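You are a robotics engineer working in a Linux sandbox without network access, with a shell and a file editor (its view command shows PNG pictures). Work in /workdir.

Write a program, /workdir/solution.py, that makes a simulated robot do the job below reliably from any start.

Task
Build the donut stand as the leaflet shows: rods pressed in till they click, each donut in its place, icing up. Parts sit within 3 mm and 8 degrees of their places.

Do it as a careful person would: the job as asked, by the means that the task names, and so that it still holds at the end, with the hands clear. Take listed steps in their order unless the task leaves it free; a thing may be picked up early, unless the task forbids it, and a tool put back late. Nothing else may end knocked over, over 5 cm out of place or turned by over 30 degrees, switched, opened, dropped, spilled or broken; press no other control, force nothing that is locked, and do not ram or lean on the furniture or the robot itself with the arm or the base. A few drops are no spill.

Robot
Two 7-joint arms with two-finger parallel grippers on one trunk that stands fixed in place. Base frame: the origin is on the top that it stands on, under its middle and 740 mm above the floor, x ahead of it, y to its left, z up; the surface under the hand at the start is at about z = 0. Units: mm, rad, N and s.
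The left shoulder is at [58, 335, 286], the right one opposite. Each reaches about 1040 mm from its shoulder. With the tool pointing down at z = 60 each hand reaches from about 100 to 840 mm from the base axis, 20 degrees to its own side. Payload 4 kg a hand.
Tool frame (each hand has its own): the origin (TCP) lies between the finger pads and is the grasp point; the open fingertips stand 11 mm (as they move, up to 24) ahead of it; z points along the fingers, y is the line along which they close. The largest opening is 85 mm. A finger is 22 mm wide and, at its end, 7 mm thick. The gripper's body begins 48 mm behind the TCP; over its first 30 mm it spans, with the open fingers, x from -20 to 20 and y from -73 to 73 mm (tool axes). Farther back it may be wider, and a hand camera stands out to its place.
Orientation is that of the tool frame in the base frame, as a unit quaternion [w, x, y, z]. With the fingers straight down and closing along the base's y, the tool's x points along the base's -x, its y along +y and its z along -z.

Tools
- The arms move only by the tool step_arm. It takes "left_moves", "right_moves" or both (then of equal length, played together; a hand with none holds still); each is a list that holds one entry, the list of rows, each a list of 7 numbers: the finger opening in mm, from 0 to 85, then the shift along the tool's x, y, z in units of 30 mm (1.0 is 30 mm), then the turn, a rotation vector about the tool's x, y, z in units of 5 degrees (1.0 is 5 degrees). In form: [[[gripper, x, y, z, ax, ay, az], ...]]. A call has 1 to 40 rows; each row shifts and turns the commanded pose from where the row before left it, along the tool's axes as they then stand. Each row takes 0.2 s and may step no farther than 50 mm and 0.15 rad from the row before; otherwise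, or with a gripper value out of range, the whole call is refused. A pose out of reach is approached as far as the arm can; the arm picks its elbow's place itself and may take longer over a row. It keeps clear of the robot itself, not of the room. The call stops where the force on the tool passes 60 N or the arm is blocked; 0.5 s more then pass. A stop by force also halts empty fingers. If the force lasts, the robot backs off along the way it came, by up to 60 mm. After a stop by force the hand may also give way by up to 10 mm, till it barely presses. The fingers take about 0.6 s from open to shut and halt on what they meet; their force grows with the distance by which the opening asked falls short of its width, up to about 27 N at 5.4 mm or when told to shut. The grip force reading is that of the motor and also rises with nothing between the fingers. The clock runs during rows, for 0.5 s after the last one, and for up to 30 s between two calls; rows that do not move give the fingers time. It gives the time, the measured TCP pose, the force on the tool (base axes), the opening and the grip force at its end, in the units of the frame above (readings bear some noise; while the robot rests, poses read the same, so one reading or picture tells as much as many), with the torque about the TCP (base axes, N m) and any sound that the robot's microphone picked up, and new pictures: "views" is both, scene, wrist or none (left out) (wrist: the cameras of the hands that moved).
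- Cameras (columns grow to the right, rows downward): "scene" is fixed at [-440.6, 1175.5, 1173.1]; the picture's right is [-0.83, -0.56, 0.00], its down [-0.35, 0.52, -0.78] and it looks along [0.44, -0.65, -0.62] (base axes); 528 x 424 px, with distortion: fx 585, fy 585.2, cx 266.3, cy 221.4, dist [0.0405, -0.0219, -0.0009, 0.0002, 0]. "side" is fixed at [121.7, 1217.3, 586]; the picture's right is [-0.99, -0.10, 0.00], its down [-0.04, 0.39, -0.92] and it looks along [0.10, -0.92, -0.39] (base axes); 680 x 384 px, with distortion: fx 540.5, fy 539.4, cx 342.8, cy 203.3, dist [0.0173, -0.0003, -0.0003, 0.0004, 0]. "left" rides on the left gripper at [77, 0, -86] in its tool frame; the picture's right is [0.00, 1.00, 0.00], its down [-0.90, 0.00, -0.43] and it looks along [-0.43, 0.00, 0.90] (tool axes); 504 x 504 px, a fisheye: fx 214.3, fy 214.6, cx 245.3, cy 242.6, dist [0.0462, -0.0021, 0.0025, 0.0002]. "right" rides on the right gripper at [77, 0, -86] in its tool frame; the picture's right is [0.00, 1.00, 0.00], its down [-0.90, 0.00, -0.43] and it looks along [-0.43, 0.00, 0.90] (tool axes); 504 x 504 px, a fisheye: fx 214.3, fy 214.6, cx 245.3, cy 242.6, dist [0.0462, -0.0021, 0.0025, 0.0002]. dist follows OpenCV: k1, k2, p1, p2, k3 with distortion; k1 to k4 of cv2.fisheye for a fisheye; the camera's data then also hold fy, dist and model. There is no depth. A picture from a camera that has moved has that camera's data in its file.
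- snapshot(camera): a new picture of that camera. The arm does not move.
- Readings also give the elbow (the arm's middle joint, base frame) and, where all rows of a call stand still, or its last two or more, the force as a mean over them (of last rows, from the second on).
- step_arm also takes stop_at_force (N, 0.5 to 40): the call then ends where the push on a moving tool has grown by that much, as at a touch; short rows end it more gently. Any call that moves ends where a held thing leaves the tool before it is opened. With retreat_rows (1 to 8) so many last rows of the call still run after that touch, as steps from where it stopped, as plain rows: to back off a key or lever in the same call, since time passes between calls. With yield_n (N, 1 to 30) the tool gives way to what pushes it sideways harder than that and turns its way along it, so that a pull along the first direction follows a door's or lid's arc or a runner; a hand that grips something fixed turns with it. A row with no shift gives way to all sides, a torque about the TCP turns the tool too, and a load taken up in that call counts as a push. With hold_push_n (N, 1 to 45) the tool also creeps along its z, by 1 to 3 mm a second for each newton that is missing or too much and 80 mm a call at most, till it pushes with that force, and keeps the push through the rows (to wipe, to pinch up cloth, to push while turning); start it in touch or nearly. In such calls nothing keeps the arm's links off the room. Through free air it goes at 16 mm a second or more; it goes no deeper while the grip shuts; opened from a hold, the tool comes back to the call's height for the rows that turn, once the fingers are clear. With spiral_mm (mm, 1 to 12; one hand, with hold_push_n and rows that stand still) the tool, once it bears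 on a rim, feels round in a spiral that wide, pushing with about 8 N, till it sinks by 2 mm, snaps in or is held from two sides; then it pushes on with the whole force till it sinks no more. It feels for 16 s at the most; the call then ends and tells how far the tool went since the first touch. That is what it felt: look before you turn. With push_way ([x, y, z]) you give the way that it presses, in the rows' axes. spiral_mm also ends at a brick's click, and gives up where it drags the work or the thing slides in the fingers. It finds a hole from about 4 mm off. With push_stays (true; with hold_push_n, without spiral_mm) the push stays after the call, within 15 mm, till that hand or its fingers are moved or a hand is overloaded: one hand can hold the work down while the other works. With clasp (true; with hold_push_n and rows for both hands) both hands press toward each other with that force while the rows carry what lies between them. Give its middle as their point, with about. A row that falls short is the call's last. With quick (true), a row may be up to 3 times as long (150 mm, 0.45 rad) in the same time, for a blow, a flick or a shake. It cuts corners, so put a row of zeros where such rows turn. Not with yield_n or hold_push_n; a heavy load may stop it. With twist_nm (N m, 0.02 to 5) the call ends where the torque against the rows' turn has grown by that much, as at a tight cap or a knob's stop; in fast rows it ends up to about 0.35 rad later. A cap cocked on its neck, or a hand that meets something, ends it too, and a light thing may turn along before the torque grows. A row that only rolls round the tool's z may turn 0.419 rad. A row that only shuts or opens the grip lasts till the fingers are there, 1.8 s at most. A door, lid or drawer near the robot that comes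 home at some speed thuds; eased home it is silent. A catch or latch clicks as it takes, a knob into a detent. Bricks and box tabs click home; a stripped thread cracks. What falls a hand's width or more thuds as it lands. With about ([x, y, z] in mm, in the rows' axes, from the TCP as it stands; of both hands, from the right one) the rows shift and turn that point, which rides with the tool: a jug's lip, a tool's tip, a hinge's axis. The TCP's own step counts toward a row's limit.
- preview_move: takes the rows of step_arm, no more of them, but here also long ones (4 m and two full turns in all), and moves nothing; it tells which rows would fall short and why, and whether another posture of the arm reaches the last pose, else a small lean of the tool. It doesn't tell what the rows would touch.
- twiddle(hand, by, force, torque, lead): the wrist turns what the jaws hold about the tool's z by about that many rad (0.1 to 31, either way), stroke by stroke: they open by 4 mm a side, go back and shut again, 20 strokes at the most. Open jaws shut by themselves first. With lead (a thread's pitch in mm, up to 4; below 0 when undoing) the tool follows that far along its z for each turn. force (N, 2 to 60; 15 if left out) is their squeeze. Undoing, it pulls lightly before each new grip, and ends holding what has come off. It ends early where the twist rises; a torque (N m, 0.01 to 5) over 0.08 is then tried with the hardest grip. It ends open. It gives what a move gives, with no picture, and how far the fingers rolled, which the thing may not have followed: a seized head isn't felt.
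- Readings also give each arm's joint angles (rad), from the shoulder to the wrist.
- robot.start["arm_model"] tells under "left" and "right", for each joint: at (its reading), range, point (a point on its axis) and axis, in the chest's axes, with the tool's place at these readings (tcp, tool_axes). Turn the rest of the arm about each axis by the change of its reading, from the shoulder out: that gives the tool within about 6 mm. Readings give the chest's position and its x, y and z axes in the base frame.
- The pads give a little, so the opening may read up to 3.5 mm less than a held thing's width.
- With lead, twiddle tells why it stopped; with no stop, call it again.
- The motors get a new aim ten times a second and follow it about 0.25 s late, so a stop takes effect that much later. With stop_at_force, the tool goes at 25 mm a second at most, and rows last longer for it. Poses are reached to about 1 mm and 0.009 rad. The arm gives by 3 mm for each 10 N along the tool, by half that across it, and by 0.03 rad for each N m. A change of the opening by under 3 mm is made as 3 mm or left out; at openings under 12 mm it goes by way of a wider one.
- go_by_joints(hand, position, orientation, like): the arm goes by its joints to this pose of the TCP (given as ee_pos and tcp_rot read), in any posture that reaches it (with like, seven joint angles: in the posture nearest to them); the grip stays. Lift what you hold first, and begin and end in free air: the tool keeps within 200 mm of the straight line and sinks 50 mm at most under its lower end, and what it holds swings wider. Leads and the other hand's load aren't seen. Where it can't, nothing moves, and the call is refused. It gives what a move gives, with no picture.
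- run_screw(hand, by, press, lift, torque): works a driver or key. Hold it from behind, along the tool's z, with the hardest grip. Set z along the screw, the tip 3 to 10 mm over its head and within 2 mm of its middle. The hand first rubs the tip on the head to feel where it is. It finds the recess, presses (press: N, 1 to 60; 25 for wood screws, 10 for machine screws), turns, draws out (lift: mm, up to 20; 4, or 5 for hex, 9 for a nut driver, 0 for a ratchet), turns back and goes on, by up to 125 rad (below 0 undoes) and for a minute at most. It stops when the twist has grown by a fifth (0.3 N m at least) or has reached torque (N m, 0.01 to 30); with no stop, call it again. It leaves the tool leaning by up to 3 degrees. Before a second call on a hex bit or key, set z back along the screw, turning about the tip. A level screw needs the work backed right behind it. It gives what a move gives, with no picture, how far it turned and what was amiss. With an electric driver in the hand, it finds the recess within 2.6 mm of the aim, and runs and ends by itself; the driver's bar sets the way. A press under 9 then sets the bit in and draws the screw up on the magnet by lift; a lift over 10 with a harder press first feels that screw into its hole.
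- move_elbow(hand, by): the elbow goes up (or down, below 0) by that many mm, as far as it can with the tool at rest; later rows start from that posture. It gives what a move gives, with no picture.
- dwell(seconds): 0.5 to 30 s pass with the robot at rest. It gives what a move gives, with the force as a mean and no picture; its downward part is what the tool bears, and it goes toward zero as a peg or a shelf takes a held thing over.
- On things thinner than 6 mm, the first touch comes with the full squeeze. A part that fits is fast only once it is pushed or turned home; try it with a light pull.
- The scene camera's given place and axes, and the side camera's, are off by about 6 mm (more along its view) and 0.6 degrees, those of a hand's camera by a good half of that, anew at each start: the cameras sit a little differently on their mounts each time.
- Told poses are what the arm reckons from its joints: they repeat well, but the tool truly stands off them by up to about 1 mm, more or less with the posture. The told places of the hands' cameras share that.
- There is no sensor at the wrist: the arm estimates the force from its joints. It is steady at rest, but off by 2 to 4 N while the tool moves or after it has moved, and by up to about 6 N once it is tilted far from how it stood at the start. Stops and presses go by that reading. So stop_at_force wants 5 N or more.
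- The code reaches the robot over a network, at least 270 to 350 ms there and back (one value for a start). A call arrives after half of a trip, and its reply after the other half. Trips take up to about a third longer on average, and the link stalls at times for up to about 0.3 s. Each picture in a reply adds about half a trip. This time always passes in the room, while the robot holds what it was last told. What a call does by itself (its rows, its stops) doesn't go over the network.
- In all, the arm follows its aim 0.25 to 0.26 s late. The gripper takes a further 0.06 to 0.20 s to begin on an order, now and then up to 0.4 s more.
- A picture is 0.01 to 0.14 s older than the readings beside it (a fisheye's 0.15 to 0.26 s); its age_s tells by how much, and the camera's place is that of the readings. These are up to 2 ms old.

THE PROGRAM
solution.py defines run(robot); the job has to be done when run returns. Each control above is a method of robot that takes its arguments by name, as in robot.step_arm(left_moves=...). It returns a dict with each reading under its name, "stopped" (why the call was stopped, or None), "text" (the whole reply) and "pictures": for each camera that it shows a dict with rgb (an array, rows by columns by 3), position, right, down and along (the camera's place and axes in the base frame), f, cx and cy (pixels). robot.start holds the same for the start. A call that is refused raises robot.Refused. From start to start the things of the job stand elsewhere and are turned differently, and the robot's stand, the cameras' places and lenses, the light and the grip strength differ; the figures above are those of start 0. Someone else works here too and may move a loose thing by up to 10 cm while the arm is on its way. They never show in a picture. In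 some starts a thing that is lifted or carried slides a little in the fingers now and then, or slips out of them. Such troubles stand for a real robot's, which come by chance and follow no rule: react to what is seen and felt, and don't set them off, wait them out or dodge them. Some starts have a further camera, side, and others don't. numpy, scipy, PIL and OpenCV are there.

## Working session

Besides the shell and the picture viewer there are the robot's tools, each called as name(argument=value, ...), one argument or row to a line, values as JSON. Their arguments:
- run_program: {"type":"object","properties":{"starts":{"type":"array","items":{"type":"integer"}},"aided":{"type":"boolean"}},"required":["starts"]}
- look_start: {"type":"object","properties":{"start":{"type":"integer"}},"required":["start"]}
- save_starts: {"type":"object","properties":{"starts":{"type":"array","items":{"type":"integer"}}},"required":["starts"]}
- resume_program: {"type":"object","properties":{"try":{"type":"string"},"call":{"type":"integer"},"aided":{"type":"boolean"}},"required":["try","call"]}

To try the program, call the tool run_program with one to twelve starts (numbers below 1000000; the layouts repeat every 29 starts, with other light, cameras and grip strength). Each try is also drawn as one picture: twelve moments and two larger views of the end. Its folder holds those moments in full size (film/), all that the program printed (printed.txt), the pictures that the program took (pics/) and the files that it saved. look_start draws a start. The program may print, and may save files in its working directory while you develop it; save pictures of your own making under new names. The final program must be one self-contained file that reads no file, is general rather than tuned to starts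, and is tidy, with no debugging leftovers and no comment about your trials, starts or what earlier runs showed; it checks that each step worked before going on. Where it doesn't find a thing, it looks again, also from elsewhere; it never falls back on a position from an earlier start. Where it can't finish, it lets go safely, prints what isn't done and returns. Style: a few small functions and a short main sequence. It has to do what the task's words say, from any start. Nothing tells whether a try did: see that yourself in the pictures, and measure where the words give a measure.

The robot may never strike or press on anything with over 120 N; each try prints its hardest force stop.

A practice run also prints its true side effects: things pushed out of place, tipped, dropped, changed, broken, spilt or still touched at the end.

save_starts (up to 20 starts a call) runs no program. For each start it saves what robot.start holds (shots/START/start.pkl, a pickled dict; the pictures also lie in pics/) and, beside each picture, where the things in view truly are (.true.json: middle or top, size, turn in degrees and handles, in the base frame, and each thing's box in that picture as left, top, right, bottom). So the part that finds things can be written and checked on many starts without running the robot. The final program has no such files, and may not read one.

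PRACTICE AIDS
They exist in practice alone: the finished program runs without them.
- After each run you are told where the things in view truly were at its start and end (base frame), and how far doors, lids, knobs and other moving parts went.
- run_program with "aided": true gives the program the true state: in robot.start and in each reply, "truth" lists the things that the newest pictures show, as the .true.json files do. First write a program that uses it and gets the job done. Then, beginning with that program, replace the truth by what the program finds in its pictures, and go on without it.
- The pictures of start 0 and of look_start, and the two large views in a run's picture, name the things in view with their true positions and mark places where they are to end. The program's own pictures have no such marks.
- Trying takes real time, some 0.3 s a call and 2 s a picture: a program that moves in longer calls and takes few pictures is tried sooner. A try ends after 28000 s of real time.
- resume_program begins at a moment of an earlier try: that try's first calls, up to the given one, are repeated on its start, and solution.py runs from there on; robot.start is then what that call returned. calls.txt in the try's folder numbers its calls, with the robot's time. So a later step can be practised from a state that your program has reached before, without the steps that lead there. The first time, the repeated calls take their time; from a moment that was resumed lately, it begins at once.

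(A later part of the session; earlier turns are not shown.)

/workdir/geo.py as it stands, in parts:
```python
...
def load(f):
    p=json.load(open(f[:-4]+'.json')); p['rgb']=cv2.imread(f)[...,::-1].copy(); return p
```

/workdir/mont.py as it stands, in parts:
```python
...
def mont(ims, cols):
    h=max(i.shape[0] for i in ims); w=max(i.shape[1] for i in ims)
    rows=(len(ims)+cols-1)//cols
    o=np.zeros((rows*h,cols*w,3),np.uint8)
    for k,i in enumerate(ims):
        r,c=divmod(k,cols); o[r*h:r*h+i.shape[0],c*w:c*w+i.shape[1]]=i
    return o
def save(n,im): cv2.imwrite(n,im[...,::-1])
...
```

View /workdir/v/a.png

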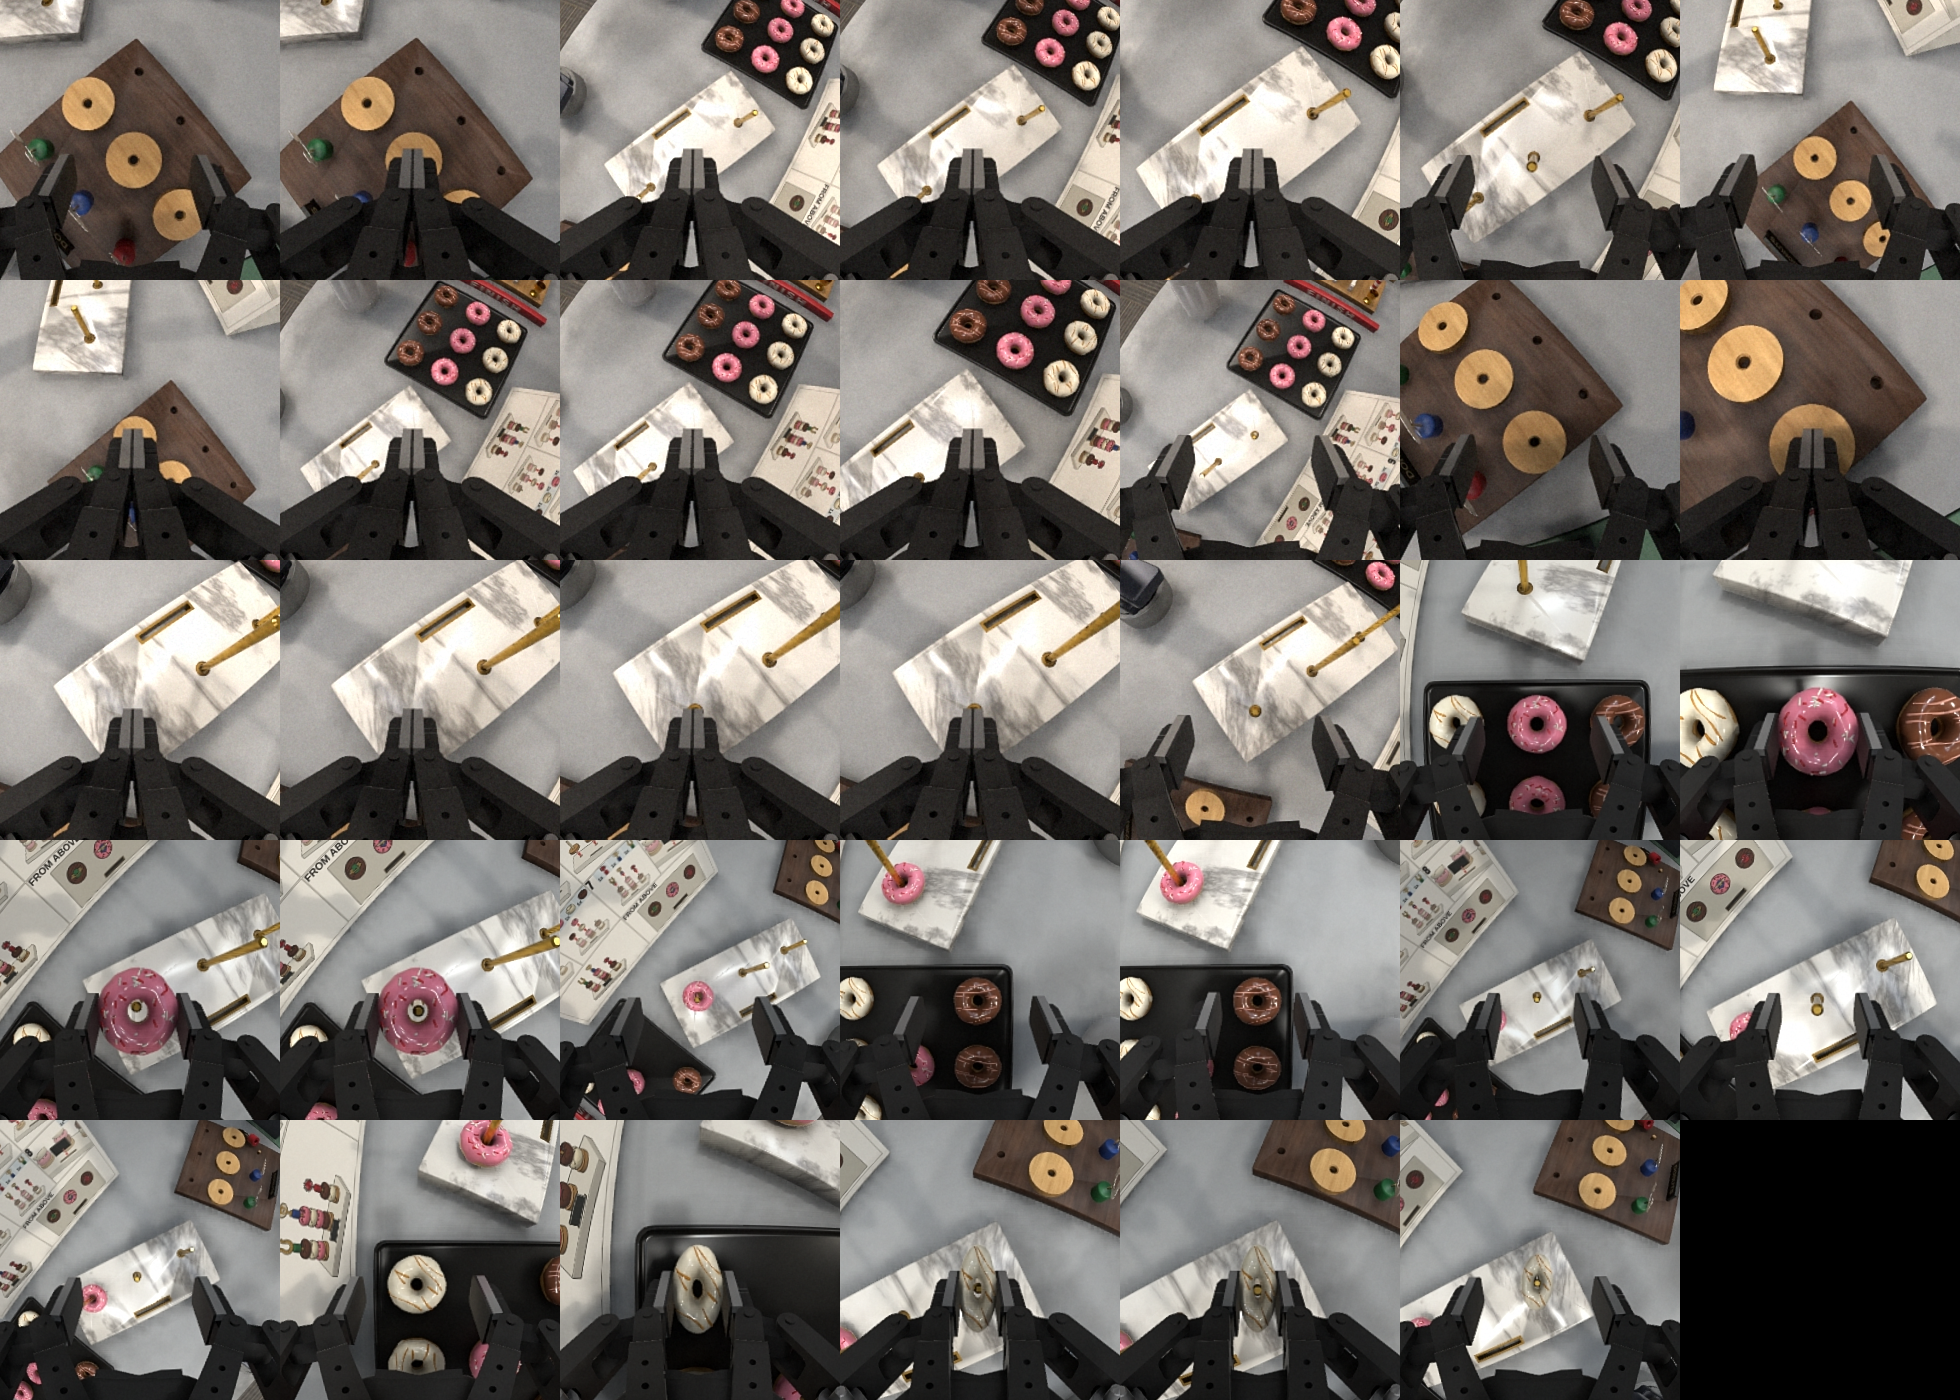

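```bash
cd /workdir && ls && cat geo.py && cat mv2.py && cat cal.py
```

```text
cal.py
d0r.npy
geo.py
gridv.py
mont.py
mv.py
mv2.py
pics
runs
shots
solution.py
start0
v
import numpy as np, cv2, json
from scipy.spatial.transform import Rotation as Rot
def axes(p): return np.array([p['right'],p['down'],p['along']],float)
def project(p, P):
    P=np.asarray(P,float); c=(P-np.asarray(p['position']))@axes(p).T
    d=np.asarray(p['dist'])
    if p['model']=='fisheye':
        r=np.hypot(c[...,0],c[...,1])+1e-9; t=np.arctan2(r,c[...,2]); t2=t*t
        s=t*(1+t2*(d[0]+t2*(d[1]+t2*(d[2]+t2*d[3]))))/r
        x,y=c[...,0]*s,c[...,1]*s
    else:
        x,y=c[...,0]/c[...,2],c[...,1]/c[...,2]; r2=x*x+y*y; k=1+r2*(d[0]+r2*(d[1]+r2*d[4]))
        x,y=x*k+2*d[2]*x*y+d[3]*(r2+2*x*x), y*k+d[2]*(r2+2*y*y)+2*d[3]*x*y
    return np.stack([p['f']*x+p['cx'],p['fy']*y+p['cy']],-1)
def ray(p, uv):
    uv=np.asarray(uv,float); x=(uv[...,0]-p['cx'])/p['f']; y=(uv[...,1]-p['cy'])/p['fy']; d=np.asarray(p['dist'])
    if p['model']=='fisheye':
        r=np.hypot(x,y)+1e-12; t=r.copy()
        for _ in range(12):
            t2=t*t; t=r/(1+t2*(d[0]+t2*(d[1]+t2*(d[2]+t2*d[3]))))
        c=np.stack([x/r*np.sin(t),y/r*np.sin(t),np.cos(t)],-1)
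    else:
        a,b=x,y
        for _ in range(8):
            r2=a*a+b*b; k=1+r2*(d[0]+r2*d[1]); a,b=x/k,y/k
        c=np.stack([a,b,np.ones_like(a)],-1); c=c/np.linalg.norm(c,axis=-1,keepdims=True)
    return c@axes(p)
def onz(p,uv,z):
    r=ray(p,uv); o=np.asarray(p['position']); return o+r*((z-o[2])/r[...,2])[...,None]
def tri(obs):
    A=np.zeros((3,3)); b=np.zeros(3)
    for p,uv in obs:
        r=ray(p,uv); M=np.eye(3)-np.outer(r,r); A+=M; b+=M@np.asarray(p['position'])
    return np.linalg.solve(A,b)
def patch(p,o,u,v,w,h,s,interp=cv2.INTER_CUBIC):
    a,b=np.meshgrid(np.arange(int(w*s))/s-w/2,np.arange(int(h*s))/s-h/2)
    uv=project(p,np.asarray(o,float)+a[...,None]*np.asarray(u,float)+b[...,None]*np.asarray(v,float)).astype(np.float32)
    return cv2.remap(p['rgb'],uv[...,0],uv[...,1],interp)
def load(f):
    p=json.load(open(f[:-4]+'.json')); p['rgb']=cv2.imread(f)[...,::-1].copy(); return p
import numpy as np, cv2
from scipy.spatial.transform import Rotation as Rot
DOWN=Rot.from_quat([0,1,0,0])
def rot(q): return Rot.from_quat([q[1],q[2],q[3],q[0]])
def ori(yaw=0,pitch=0): return Rot.from_euler('ZY',[yaw,-pitch],degrees=True)*DOWN
def ik(side,p,R):
    s=1 if side=='left' else -1
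    w=np.asarray(p)-309.5*R.apply([0,0,1])-[60,330*s,286]; d=np.linalg.norm(w); az=np.arctan2(w[1],w[0])
    q4=np.pi-np.arccos(np.clip((421**2+314**2-d*d)/(2*421*314),-1,1))
    q2=np.arccos(w[2]/d)-np.arcsin(314*np.sin(q4)/d)
    a,b,c=(Rot.from_euler('ZY',[az,q2+q4]).inv()*R*Rot.from_euler('z',np.pi)).as_euler('ZYZ')
    return [float(x) for x in (-s*az,q2,0,q4,s*a,b,s*c)]
def at(f,x,y,z): return Rot.from_euler('z',f[2],degrees=True).apply([x,y,z])+[f[0],f[1],0]
SKIP=('chest','ee_pos','tcp_rot','wrist_force','ft_torque','gripper_width','finger_force','time_s','elbow','joint angles','joints allow')
class Arm:
    def __init__(s,robot,side):
        s.robot=robot; s.side=side; s.take(robot.start); s.grip=min(85,s.width); s.c,s.C=s.p,s.R
    def take(s,r):
        s.r=r; s.p=np.array(r[s.side+'_ee_pos'],float); s.R=rot(r[s.side+'_tcp_rot']); s.width=r[s.side+'_gripper_width']; s.F=np.array(r[s.side+'_wrist_force'])
    def log(s,tag):
        r=s.r
        print(f"{tag:8s}{s.side[0]} t{r['time_s']:.0f} p{s.p} e{np.round(s.p-s.c,1)} a{np.round(np.degrees((s.R*s.C.inv()).as_rotvec()),1)} F{s.F} w{s.width} g{r[s.side+'_finger_force']}",' | '.join(l for l in r['text'].split('\n') if not any(k in l for k in SKIP)))
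    def rows(s,way,step=40,turn=0.14):
        p,R=s.c,s.C; out=[]
        for q,S in way:
            q=np.asarray(q,float); w=(R.inv()*S).as_rotvec()
            n=max(1,int(np.ceil(max(np.linalg.norm(q-p)/step,np.linalg.norm(w)/turn))))
            for k in range(n):
                Rk=R*Rot.from_rotvec(w*k/n)
                out.append([s.grip,*(Rk.inv().apply((q-p)/n)/30),*(np.degrees(w/n)/5)])
            p,R=q,S
        return [[float(x) for x in r] for r in out]
    def go(s,p,R=None,step=40,grip=None,tag='go',**kw):
        if grip is not None: s.grip=grip
        R=s.C if R is None else R
        r=s.robot.step_arm(**{s.side+'_moves':[s.rows([(p,R)],step)]},**kw); s.take(r); s.c,s.C=np.asarray(p,float),R
        s.log(tag)
        if r['stopped'] or 'hold_push_n' in kw: s.c=s.p
        return r
    def still(s,n=3,grip=None,tag='still',**kw):
        if grip is not None: s.grip=grip
        r=s.robot.step_arm(**{s.side+'_moves':[[[s.grip,0,0,0,0,0,0]]*n]},**kw); s.take(r); s.log(tag)
        if r['stopped'] or 'hold_push_n' in kw: s.c=s.p
        return r
    def jump(s,p,R):
        q=R.as_quat(); like=ik(s.side,p,R)
        r=s.robot.go_by_joints(hand=s.side,position=[float(x) for x in p],orientation=[float(x) for x in (q[3],*q[:3])],like=like)
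        s.take(r); s.c,s.C=np.asarray(p,float),R; s.log('jump'); print('   like',np.round(like,2),r[s.side+'_joint angles'])
    def look(s): return s.robot.snapshot(camera=s.side)['pictures'][s.side]
RACK=(294,-280.5,-70.2); BASE=(278.9,37.5,-112.9); Z=np.array([0,0,1.])
from geo import *
from scipy.optimize import least_squares
from scipy.ndimage import map_coordinates, gaussian_filter
CAM=np.array([77.,0,-86])
_a=np.radians(25.5); CAX=np.array([[0,1,0],[-np.cos(_a),0,-np.sin(_a)],[-np.sin(_a),0,np.cos(_a)]])
def corr(p,d):
    q=dict(p); A=axes(p); q['position']=np.asarray(p['position'])+np.asarray(d[:3])@A
    B=Rot.from_rotvec(np.radians(d[3:6])).as_matrix().T@A
    q['right'],q['down'],q['along']=B; return q
def circle(c,r,n=24):
    t=np.arange(n)*2*np.pi/n; N=np.stack([np.cos(t),np.sin(t),0*t],1); return np.asarray(c,float)+r*N, N
def rect(c,w,h,step=4):
    P=[];N=[]
    for s in (-1,1):
        for x in np.linspace(-w/2+2,w/2-2,max(2,int(w/step))): P.append([x,s*h/2,0]); N.append([0,s,0])
        for y in np.linspace(-h/2+2,h/2-2,max(2,int(h/step))): P.append([s*w/2,y,0]); N.append([s,0,0])
    return np.asarray(c,float)+np.array(P), np.array(N,float)
def place(P,x): return Rot.from_euler('z',x[2],degrees=True).apply(P)+[x[0],x[1],0]
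def search(p,G,P,N,rng,T=None):
    a=project(p,P); 
    if T is None: T=np.cross(N,[0,0,1.])
    t=project(p,P+.1*T)-a; n=np.stack([t[:,1],-t[:,0]],1); n/=np.linalg.norm(n,axis=1,keepdims=True)
    n*=np.sign(((project(p,P+.1*N)-a)*n).sum(1))[:,None]
    s=np.arange(-rng-.5,rng+.51,.25); q=a[:,None]+s[None,:,None]*n[:,None]
    v=map_coordinates(G,[q[...,1],q[...,0]],order=3,mode='nearest'); g=v[:,4:]-v[:,:-4]; s=s[2:-2]
    k=np.clip(g.argmax(1),1,len(s)-2); i=np.arange(len(k)); l,m,r=g[i,k-1],g[i,k],g[i,k+1]
    o=s[k]+.25*np.clip(.5*(l-r)/(l-2*m+r-1e-9),-1,1)
    return a+o[:,None]*n,n,m
def base_model(g):
    pitch,hy,r,sy,sw,sh=g
    parts=[circle([k*pitch,hy,24],r) for k in (-1,0,1)]+[rect([0,sy,24],sw,sh)]
    return np.vstack([a for a,b in parts]),np.vstack([b for a,b in parts])
if __name__=='__main__':
    d='runs/006_start0/pics/'
    pics=[load(d+n+'_right.png') for n in '007 011 014 018 022 025 029 032 036'.split()]
    G=[gaussian_filter(p['rgb'][...,2].astype(float),.6) for p in pics]
    g0=np.array([95,16,8.4,-51,78,14.])
    xs=[]
    for p,Gi in zip(pics,G):
        P,N=base_model(g0); best=None
        for dx in np.arange(-12,13,1.5):
            for dy in np.arange(-12,13,1.5):
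                x=[279+dx,38+dy,-113]; a=project(p,place(P+1.5*N,x)); b=project(p,place(P-1.5*N,x))
                s=(map_coordinates(Gi,a.T[::-1],order=1)-map_coordinates(Gi,b.T[::-1],order=1)).mean()
                if best is None or s>best[0]: best=(s,x)
        xs.append(best[1])
    obs=[]
    for p,Gi,x in zip(pics,G,xs):
        P,N=base_model(g0)
        for rng in (3,2,1.5):
            q,n,m=search(p,Gi,place(P,x),place(N,[0,0,x[2]]),rng); w=m>20
            f=lambda x:((project(p,place(P,x))-q)*n).sum(1)[w]
            r=least_squares(f,x,loss='cauchy',f_scale=.3); x=r.x
        obs.append((q,n,w)); print(np.round(x,2),w.mean().round(2),np.median(abs(r.fun)).round(2))
    def f(z,free=True):
        g=z[9:15].copy(); g[1]=16; P,N=base_model(np.r_[g[:4],g0[4:]]) ; 
        P0,N0=base_model(g0); P[72:]+=N0[72:]*np.array([(g[4]-78)/2,(g[5]-14)/2,0]); P[:,2]+=z[15]
        return [((project(corr(p,z[:6]),place(P,z[6:9]))-q)*n).sum(1)[w] for p,(q,n,w) in zip(pics,obs)]
    r=least_squares(lambda z:np.concatenate(f(z)+[[z[10]-16]]),np.r_[np.zeros(6),279,38,-113,g0,0],loss='cauchy',f_scale=.3)
    print(np.round(r.x,2)); print([np.median(abs(a)).round(2) for a in f(r.x)])
    print(np.sqrt(np.diag(np.linalg.inv(r.jac.T@r.jac))).round(2))
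    P,N=base_model(np.r_[r.x[9:13],78,14]); P[:,2]+=r.x[15]
    for p,(q,n,w) in zip(pics,obs):
        print(least_squares(lambda x:((project(corr(p,r.x[:6]),place(P,x))-q)*n).sum(1)[w],r.x[6:9],loss='cauchy',f_scale=.3).x.round(2))
    np.save('d0r.npy',r.x[:6])
```

```bash
cd /workdir && cat mont.py && ls shots/0 shots/0/pics runs runs/008 && cat shots/0/pics/000_scene.true.json | head -c 5000
```

```text
import pickle, numpy as np, cv2, sys
def mont(ims, cols):
    h=max(i.shape[0] for i in ims); w=max(i.shape[1] for i in ims)
    rows=(len(ims)+cols-1)//cols
    o=np.zeros((rows*h,cols*w,3),np.uint8)
    for k,i in enumerate(ims):
        r,c=divmod(k,cols); o[r*h:r*h+i.shape[0],c*w:c*w+i.shape[1]]=i
    return o
def save(n,im): cv2.imwrite(n,im[...,::-1])
def st(i): return pickle.load(open(f'/workdir/shots/{i}/start.pkl','rb'))
runs:
003_start0
004_start0
005_start0
006_start0
007_start0
008_start0

shots/0:
pics
start.pkl

shots/0/pics:
000_left.json
000_left.png
000_left.true.json
000_right.json
000_right.png
000_right.true.json
000_scene.json
000_scene.png
000_scene.true.json
000_side.json
000_side.png
000_side.true.jsonls: cannot access 'runs/008': No such file or directory
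```

```bash
cd /workdir && python3 -c "
import json
t=json.load(open('shots/0/pics/000_scene.true.json'))
print(type(t))
for x in (t if isinstance(t,list) else t.get('things',t)): print(x)
" | cut -c1-260 | head -40; ls runs/008_start0 runs/008_start0/pics | head -80; cat shots/0/pics/000_right.json
```

```text
<class 'dict'>
{'name': 'marble base', 'centre': [279.0, 38.0, 12.0], 'size': [290.0, 135.0, 24.0], 'yaw': -113.0, 'tilt': 0, 'foot_top_z': [0.0, 24.0], 'box': [231, 212, 336, 277]}
{'name': 'oak disc', 'centre': [269.0, -210.0, 26.0], 'size': [56.0, 53.0, 11.0], 'yaw': -70.0, 'tilt': 0, 'foot_top_z': [20.0, 31.0], 'box': [319, 193, 336, 206]}
{'name': 'strawberry ring donut', 'centre': [320.0, 414.0, 18.0], 'size': [54.0, 51.0, 26.0], 'yaw': -129.0, 'tilt': 0, 'foot_top_z': [5.0, 31.0], 'box': [183, 304, 203, 322]}
{'name': 'vanilla ring donut', 'centre': [399.0, 414.0, 18.0], 'size': [54.0, 51.0, 26.0], 'yaw': -82.0, 'tilt': 0, 'foot_top_z': [5.0, 31.0], 'box': [160, 292, 181, 310]}
{'name': 'chocolate ring donut', 'centre': [241.0, 414.0, 18.0], 'size': [54.0, 51.0, 26.0], 'yaw': -35.0, 'tilt': 0, 'foot_top_z': [5.0, 31.0], 'box': [207, 316, 228, 336]}
{'name': 'horseshoe finial', 'centre': [205.0, -238.0, 52.0], 'size': [39.0, 23.0, 64.0], 'yaw': -70.0, 'tilt': 0, 'foot_top_z': [20.0, 85.0], 'box': [345, 184, 353, 205]}
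{'name': 'oak disc', 'centre': [294.0, -281.0, 26.0], 'size': [56.0, 53.0, 11.0], 'yaw': -70.0, 'tilt': 0, 'foot_top_z': [20.0, 31.0], 'box': [323, 180, 340, 193]}
{'name': 'chocolate ring donut', 'centre': [241.0, 335.0, 18.0], 'size': [54.0, 51.0, 26.0], 'yaw': 153.0, 'tilt': 0, 'foot_top_z': [5.0, 31.0], 'box': [225, 298, 245, 316]}
{'name': 'strawberry ring donut', 'centre': [320.0, 335.0, 18.0], 'size': [54.0, 51.0, 26.0], 'yaw': -160.0, 'tilt': 0, 'foot_top_z': [5.0, 31.0], 'box': [202, 286, 222, 304]}
{'name': 'vanilla ring donut', 'centre': [399.0, 335.0, 18.0], 'size': [54.0, 51.0, 26.0], 'yaw': -113.0, 'tilt': 0, 'foot_top_z': [5.0, 31.0], 'box': [180, 275, 199, 292]}
{'name': 'strawberry ring donut', 'centre': [320.0, 256.0, 18.0], 'size': [54.0, 51.0, 26.0], 'yaw': -66.0, 'tilt': 0, 'foot_top_z': [5.0, 31.0], 'box': [220, 269, 239, 286]}
{'name': 'trophy finial', 'centre': [228.0, -304.0, 51.0], 'size': [42.0, 23.0, 62.0], 'yaw': -70.0, 'tilt': 0, 'foot_top_z': [20.0, 82.0], 'box': [349, 173, 356, 193]}
{'name': 'oak disc', 'centre': [319.0, -351.0, 26.0], 'size': [56.0, 53.0, 11.0], 'yaw': -70.0, 'tilt': 0, 'foot_top_z': [20.0, 31.0], 'box': [327, 168, 344, 180]}
{'name': 'vanilla ring donut', 'centre': [399.0, 256.0, 18.0], 'size': [54.0, 51.0, 26.0], 'yaw': 122.0, 'tilt': 0, 'foot_top_z': [5.0, 31.0], 'box': [197, 259, 217, 275]}
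{'name': 'chocolate ring donut', 'centre': [241.0, 256.0, 18.0], 'size': [54.0, 51.0, 26.0], 'yaw': 169.0, 'tilt': 0, 'foot_top_z': [5.0, 31.0], 'box': [243, 280, 263, 298]}
{'name': 'rose finial', 'centre': [252.0, -370.0, 51.0], 'size': [42.0, 23.0, 61.0], 'yaw': -70.0, 'tilt': 0, 'foot_top_z': [20.0, 81.0], 'box': [353, 163, 359, 181]}
runs/008_start0:
calls.txt
film
film.png
pics
printed.txt
solution.py

runs/008_start0/pics:
096_right.json
096_right.png
099_right.json
099_right.png
104_right.json
104_right.png
106_right.json
106_right.png
109_right.json
109_right.png
112_right.json
112_right.png
116_right.json
116_right.png
119_right.json
119_right.png
124_right.json
124_right.png
126_right.json
126_right.png
128_right.json
128_right.png
132_right.json
132_right.png
135_right.json
135_right.png
139_right.json
139_right.png
143_right.json
143_right.png
145_right.json
145_right.png
148_right.json
148_right.png
150_right.json
150_right.png
153_right.json
153_right.png
158_left.json
158_left.png
163_left.json
163_left.png
168_left.json
168_left.png
171_left.json
171_left.png
174_left.json
174_left.png
178_left.json
178_left.png
181_left.json
181_left.png
185_left.json
185_left.png
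189_left.json
189_left.png
192_left.json
192_left.png
195_left.json
195_left.png
199_left.json
199_left.png
203_left.json
203_left.png
206_left.json
206_left.png
210_left.json
210_left.png
{"position": [363.4, -129.9, 431.1], "right": [-0.0004, 1.0, 0.0001], "down": [0.9023, 0.0004, 0.4312], "along": [0.4312, 0.0003, -0.9023], "f": 214.3, "cx": 245.3, "cy": 242.6, "fy": 214.6, "dist": [0.0462, -0.0021, 0.0025, 0.0002], "model": "fisheye", "age_s": 0.2}
```

View /workdir/start0/pics/000_scene.png

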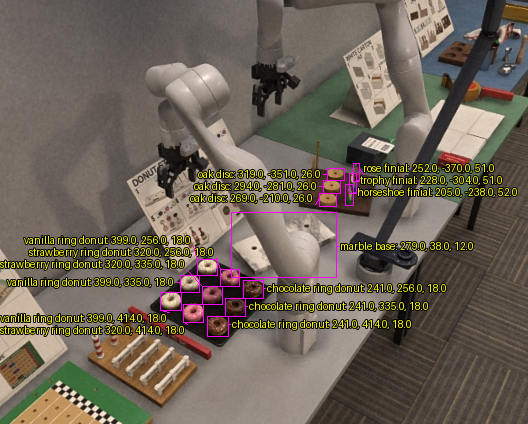

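```bash
cd /workdir && cat > lay.py <<'E'
import json,glob,numpy as np
def truth(i):
    out={}
    for f in glob.glob(f'/workdir/shots/{i}/pics/*.true.json'):
        t=json.load(open(f))
        for x in t['things']:
            out[(x['name'],tuple(x['centre']))]=x
    return list(out.values())
def layout(i):
    T=truth(i); L={}
    g=lambda n:[x for x in T if n in x['name']]
    b=g('marble')
    L['base']=(*b[0]['centre'][:2],b[0]['yaw']) if b else None
    fin=g('finial'); d=g('oak disc')
    L['discs']=[x['centre'] for x in d]; L['fin']={x['name'].split()[0]:(*x['centre'][:2],x['yaw']) for x in fin}
    L['donuts']=[(x['name'].split()[0],*x['centre'][:2]) for x in g('donut')]
    return L
if __name__=='__main__':
    import pickle
    for i in range(29):
        L=layout(i); D=np.array([d[1:] for d in L['donuts']])
        s=pickle.load(open(f'shots/{i}/start.pkl','rb'))
        f=L['fin']
        print(i,'base',L['base'],'rack',np.mean(L['discs'],0)[:2].round() if L['discs'] else None,len(L['discs']),[v[2] for v in f.values()],'tray',D.mean(0).round(),len(D),D.min(0),D.max(0),list(s['pictures']),np.round(s['chest position'],0) if 'chest position' in s else '', np.round(s['left_ee_pos']),np.round(s['right_ee_pos']))
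E
python3 lay.py; python3 -c "
import pickle
s=pickle.load(open('/workdir/shots/0/start.pkl','rb')); print(list(s.keys()))"
```

```text
0 base (279.0, 38.0, -113.0) rack [ 294. -281.] 3 [-70.0, -70.0, -70.0] tray [320. 335.] 9 [241. 256.] [399. 414.] ['scene', 'right', 'left', 'side'] [ -0.  -0. 286.] [495. 224. 246.] [ 440. -130.  346.]
1 base (266.0, -164.0, 18.0) rack [ 338. -455.] 3 [-84.0, -84.0, -84.0] tray [216. 135.] 9 [131.  49.] [302. 220.] ['scene', 'right', 'left', 'side'] [  0.  -0. 286.] [542. -44. 293.] [ 394. -488.  349.]
2 base (228.0, 44.0, -29.0) rack [ 287. -262.] 3 [-73.0, -73.0, -73.0] tray [288. 326.] 9 [203. 242.] [372. 411.] ['scene', 'right', 'left', 'side'] [  0.   0. 286.] [520. 372. 266.] [ 444. -118.  275.]
3 base (277.0, -353.0, -87.0) rack [ 263. -632.] 3 [-90.0, -90.0, -90.0] tray [320. -65.] 9 [ 241. -144.] [399.  14.] ['scene', 'right', 'left', 'side'] [  0.  -0. 286.] [540. -60. 304.] [ 169. -662.  324.]
4 base (233.0, -538.0, 19.0) rack [ 281. -844.] 3 [-119.0, -119.0, -119.0] tray [ 310. -277.] 9 [ 224. -363.] [ 396. -191.] ['scene', 'right', 'left', 'side'] [ -0.   0. 286.] [542. -34. 305.] [ 384. -444.  327.]
5 base (236.0, -374.0, 88.0) rack [ 259. -680.] 3 [-99.0, -99.0, -99.0] tray [236. -70.] 9 [ 151. -155.] [321.  15.] ['scene', 'right', 'left', 'side'] [  0.   0. 286.] [453. -78. 353.] [  62. -676.  342.]
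6 base (193.0, 34.0, -116.0) rack [ 320. -271.] 3 [-85.0, -85.0, -85.0] tray [302. 345.] 9 [222. 265.] [383. 426.] ['scene', 'right', 'left', 'side'] [  0.  -0. 286.] [497. 309. 279.] [451. -90. 245.]
7 base (253.0, 38.0, 71.0) rack [ 329. -282.] 3 [-107.0, -107.0, -107.0] tray [320. 335.] 9 [241. 256.] [399. 414.] ['scene', 'right', 'left', 'side'] [  0.   0. 286.] [472. 271. 263.] [ 432. -159.  330.]
8 base (318.0, 101.0, -89.0) rack [ 283. -235.] 3 [-77.0, -77.0, -77.0] tray [311. 388.] 9 [230. 307.] [393. 470.] ['scene', 'right', 'left', 'side'] [ -0.  -0. 286.] [504. 423. 330.] [373. -46. 321.]
9 base (268.0, -34.0, -159.0) rack [ 357. -319.] 3 [-87.0, -87.0, -87.0] tray [295. 227.] 9 [212. 144.] [378. 310.] ['scene', 'right', 'left', 'side'] [  0.  -0. 286.] [450.  94. 315.] [ 464. -284.  333.]
10 base (258.0, 35.0, -67.0) rack [ 318. -275.] 3 [-68.0, -68.0, -68.0] tray [301. 347.] 9 [220. 266.] [382. 428.] ['scene', 'right', 'left', 'side'] [ -0.  -0. 286.] [464. 284. 304.] [451. -88. 246.]
11 base (237.0, -30.0, 34.0) rack [ 278. -324.] 3 [-101.0, -101.0, -101.0] tray [281. 274.] 9 [192. 185.] [370. 363.] ['scene', 'right', 'left', 'side'] [  0.   0. 286.] [439. 140. 348.] [ 411. -207.  345.]
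12 base (173.0, 93.0, -86.0) rack [ 293. -249.] 3 [-110.0, -110.0, -110.0] tray [318. 393.] 9 [237. 312.] [399. 474.] ['scene', 'right', 'left', 'side'] [  0.   0. 286.] [413. 430. 341.] [376.  21. 325.]
13 base (278.0, -55.0, -33.0) rack [ 293. -337.] 3 [-83.0, -83.0, -83.0] tray [311. 241.] 9 [231. 161.] [390. 320.] ['scene', 'right', 'left', 'side'] [ -0.  -0. 286.] [538.  78. 310.] [ 457. -296.  266.]
14 base (238.0, 34.0, 83.0) rack [ 311. -276.] 3 [-95.0, -95.0, -95.0] tray [310. 343.] 9 [231. 263.] [390. 423.] ['scene', 'right', 'left', 'side'] [ -0.   0. 286.] [488. 239. 268.] [452. -83. 266.]
15 base (354.0, -359.0, -88.0) rack [ 260. -688.] 3 [-104.0, -104.0, -104.0] tray [301. -56.] 9 [ 221. -136.] [382.  25.] ['scene', 'right', 'left', 'side'] [ -0.  -0. 286.] [369. -72. 346.] [ 211. -781.  276.]
16 base (247.0, 30.0, 165.0) rack [ 315. -273.] 3 [-76.0, -76.0, -76.0] tray [289. 308.] 9 [203. 223.] [374. 394.] ['scene', 'right', 'left', 'side'] [ -0.   0. 286.] [477. 261. 327.] [ 432. -158.  299.]
17 base (277.0, 8.0, 33.0) rack [ 318. -345.] 3 [-109.0, -109.0, -109.0] tray [295. 291.] 9 [213. 208.] [378. 373.] ['scene', 'right', 'left', 'side'] [ -0.   0. 286.] [430. 163. 332.] [ 487. -242.  296.]
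18 base (201.0, 26.0, -86.0) rack [ 356. -275.] 3 [-91.0, -91.0, -91.0] tray [303. 336.] 9 [222. 254.] [385. 417.] ['scene', 'right', 'left', 'side'] [  0.   0. 286.] [456. 296. 272.] [ 446. -113.  266.]
19 base (221.0, -9.0, 53.0) rack [ 356. -314.] 3 [-92.0, -92.0, -92.0] tray [320. 285.] 9 [241. 206.] [399. 364.] ['scene', 'right', 'left', 'side'] [ -0.  -0. 286.] [507. 195. 252.] [ 431. -160.  309.]
20 base (324.0, -117.0, -81.0) rack [ 345. -435.] 3 [-88.0, -88.0, -88.0] tray [309. 192.] 9 [229. 113.] [389. 272.] ['scene', 'right', 'left', 'side'] [ -0.   0. 286.] [541. -43. 282.] [ 451. -391.  341.]
21 base (290.0, 42.0, -89.0) rack [ 303. -271.] 3 [-109.0, -109.0, -109.0] tray [289. 346.] 9 [207. 263.] [371. 428.] ['scene', 'right', 'left', 'side'] [ -0.  -0. 286.] [451. 303. 304.] [449. -98. 315.]
22 base (245.0, 35.0, -20.0) rack [ 289. -242.] 3 [-107.0, -107.0, -107.0] tray [284. 325.] 9 [198. 240.] [369. 410.] ['scene', 'right', 'left', 'side'] [  0.  -0. 286.] [453. 299. 320.] [ 442. -127.  246.]
23 base (217.0, 80.0, 36.0) rack [ 335. -247.] 3 [-103.0, -103.0, -103.0] tray [281. 376.] 9 [193. 288.] [369. 464.] ['scene', 'right', 'left', 'side'] [ -0.  -0. 286.] [404. 364. 332.] [376.  -7. 300.]
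24 base (224.0, 41.0, -139.0) rack [ 312. -241.] 3 [-89.0, -89.0, -89.0] tray [297. 329.] 9 [217. 249.] [377. 409.] ['scene', 'right', 'left', 'side'] [  0.   0. 286.] [397. 232. 327.] [450. -94. 294.]
25 base (350.0, 35.0, 104.0) rack [ 294. -268.] 3 [-89.0, -89.0, -89.0] tray [303. 336.] 9 [224. 257.] [383. 416.] ['scene', 'right', 'left', 'side'] [ -0.   0. 286.] [412. 202. 278.] [452. -85. 343.]
26 base (252.0, 58.0, 152.0) rack [ 338. -282.] 3 [-104.0, -104.0, -104.0] tray [320. 335.] 9 [241. 256.] [399. 414.] ['scene', 'right', 'left', 'side'] [  0.   0. 286.] [411. 205. 309.] [ 441. -132.  334.]
27 base (281.0, 32.0, -19.0) rack [ 307. -264.] 3 [-86.0, -86.0, -86.0] tray [285. 328.] 9 [199. 242.] [371. 414.] ['scene', 'right', 'left', 'side'] [  0.   0. 286.] [469. 274. 285.] [ 432. -158.  290.]
28 base (280.0, 40.0, 99.0) rack [ 284. -255.] 3 [-75.0, -75.0, -75.0] tray [297. 340.] 9 [218. 261.] [376. 419.] ['scene', 'right', 'left', 'side'] [  0.  -0. 286.] [510. 326. 278.] [ 448. -104.  282.]
['stopped', 'text', 'time_s', 'left_ee_pos', 'left_tcp_rot', 'left_wrist_force', 'left_ft_torque', 'left_gripper_width', 'left_finger_force', 'left_joint angles', 'left_elbow', 'right_ee_pos', 'right_tcp_rot', 'right_wrist_force', 'right_ft_torque', 'right_gripper_width', 'right_finger_force', 'right_joint angles', 'right_elbow', 'chest position', 'chest axes', 'pictures', 'arm_model']
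```

```bash
cd /workdir && python3 -c "
from mont import *
d='runs/008_start0/pics/'
import glob
fs=sorted(glob.glob(d+'*.png'))
print([f[-13:-4] for f in fs])
ims=[cv2.imread(d+n+'.png')[...,::-1] for n in ['158_left','163_left','168_left','171_left','174_left','178_left']]
save('v/a.png',mont(ims,3))
d='runs/006_start0/pics/'
fs=sorted(glob.glob(d+'*.png')); print([f[-13:-4] for f in fs])
ims=[cv2.imread(f)[...,::-1] for f in fs[-7:-1]]
save('v/b.png',mont(ims,3))
"
```

```text
['096_right', '099_right', '104_right', '106_right', '109_right', '112_right', '116_right', '119_right', '124_right', '126_right', '128_right', '132_right', '135_right', '139_right', '143_right', '145_right', '148_right', '150_right', '153_right', '/158_left', '/163_left', '/168_left', '/171_left', '/174_left', '/178_left', '/181_left', '/185_left', '/189_left', '/192_left', '/195_left', '/199_left', '/203_left', '/206_left', '/210_left']
['/000_left', '000_right', '000_scene', '/000_side', '007_right', '011_right', '014_right', '018_right', '022_right', '025_right', '029_right', '032_right', '036_right', '041_right', '045_right', '048_right', '053_right', '/060_left', '/062_left', '/065_left', '/067_left', '/070_left', '/071_side']
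```

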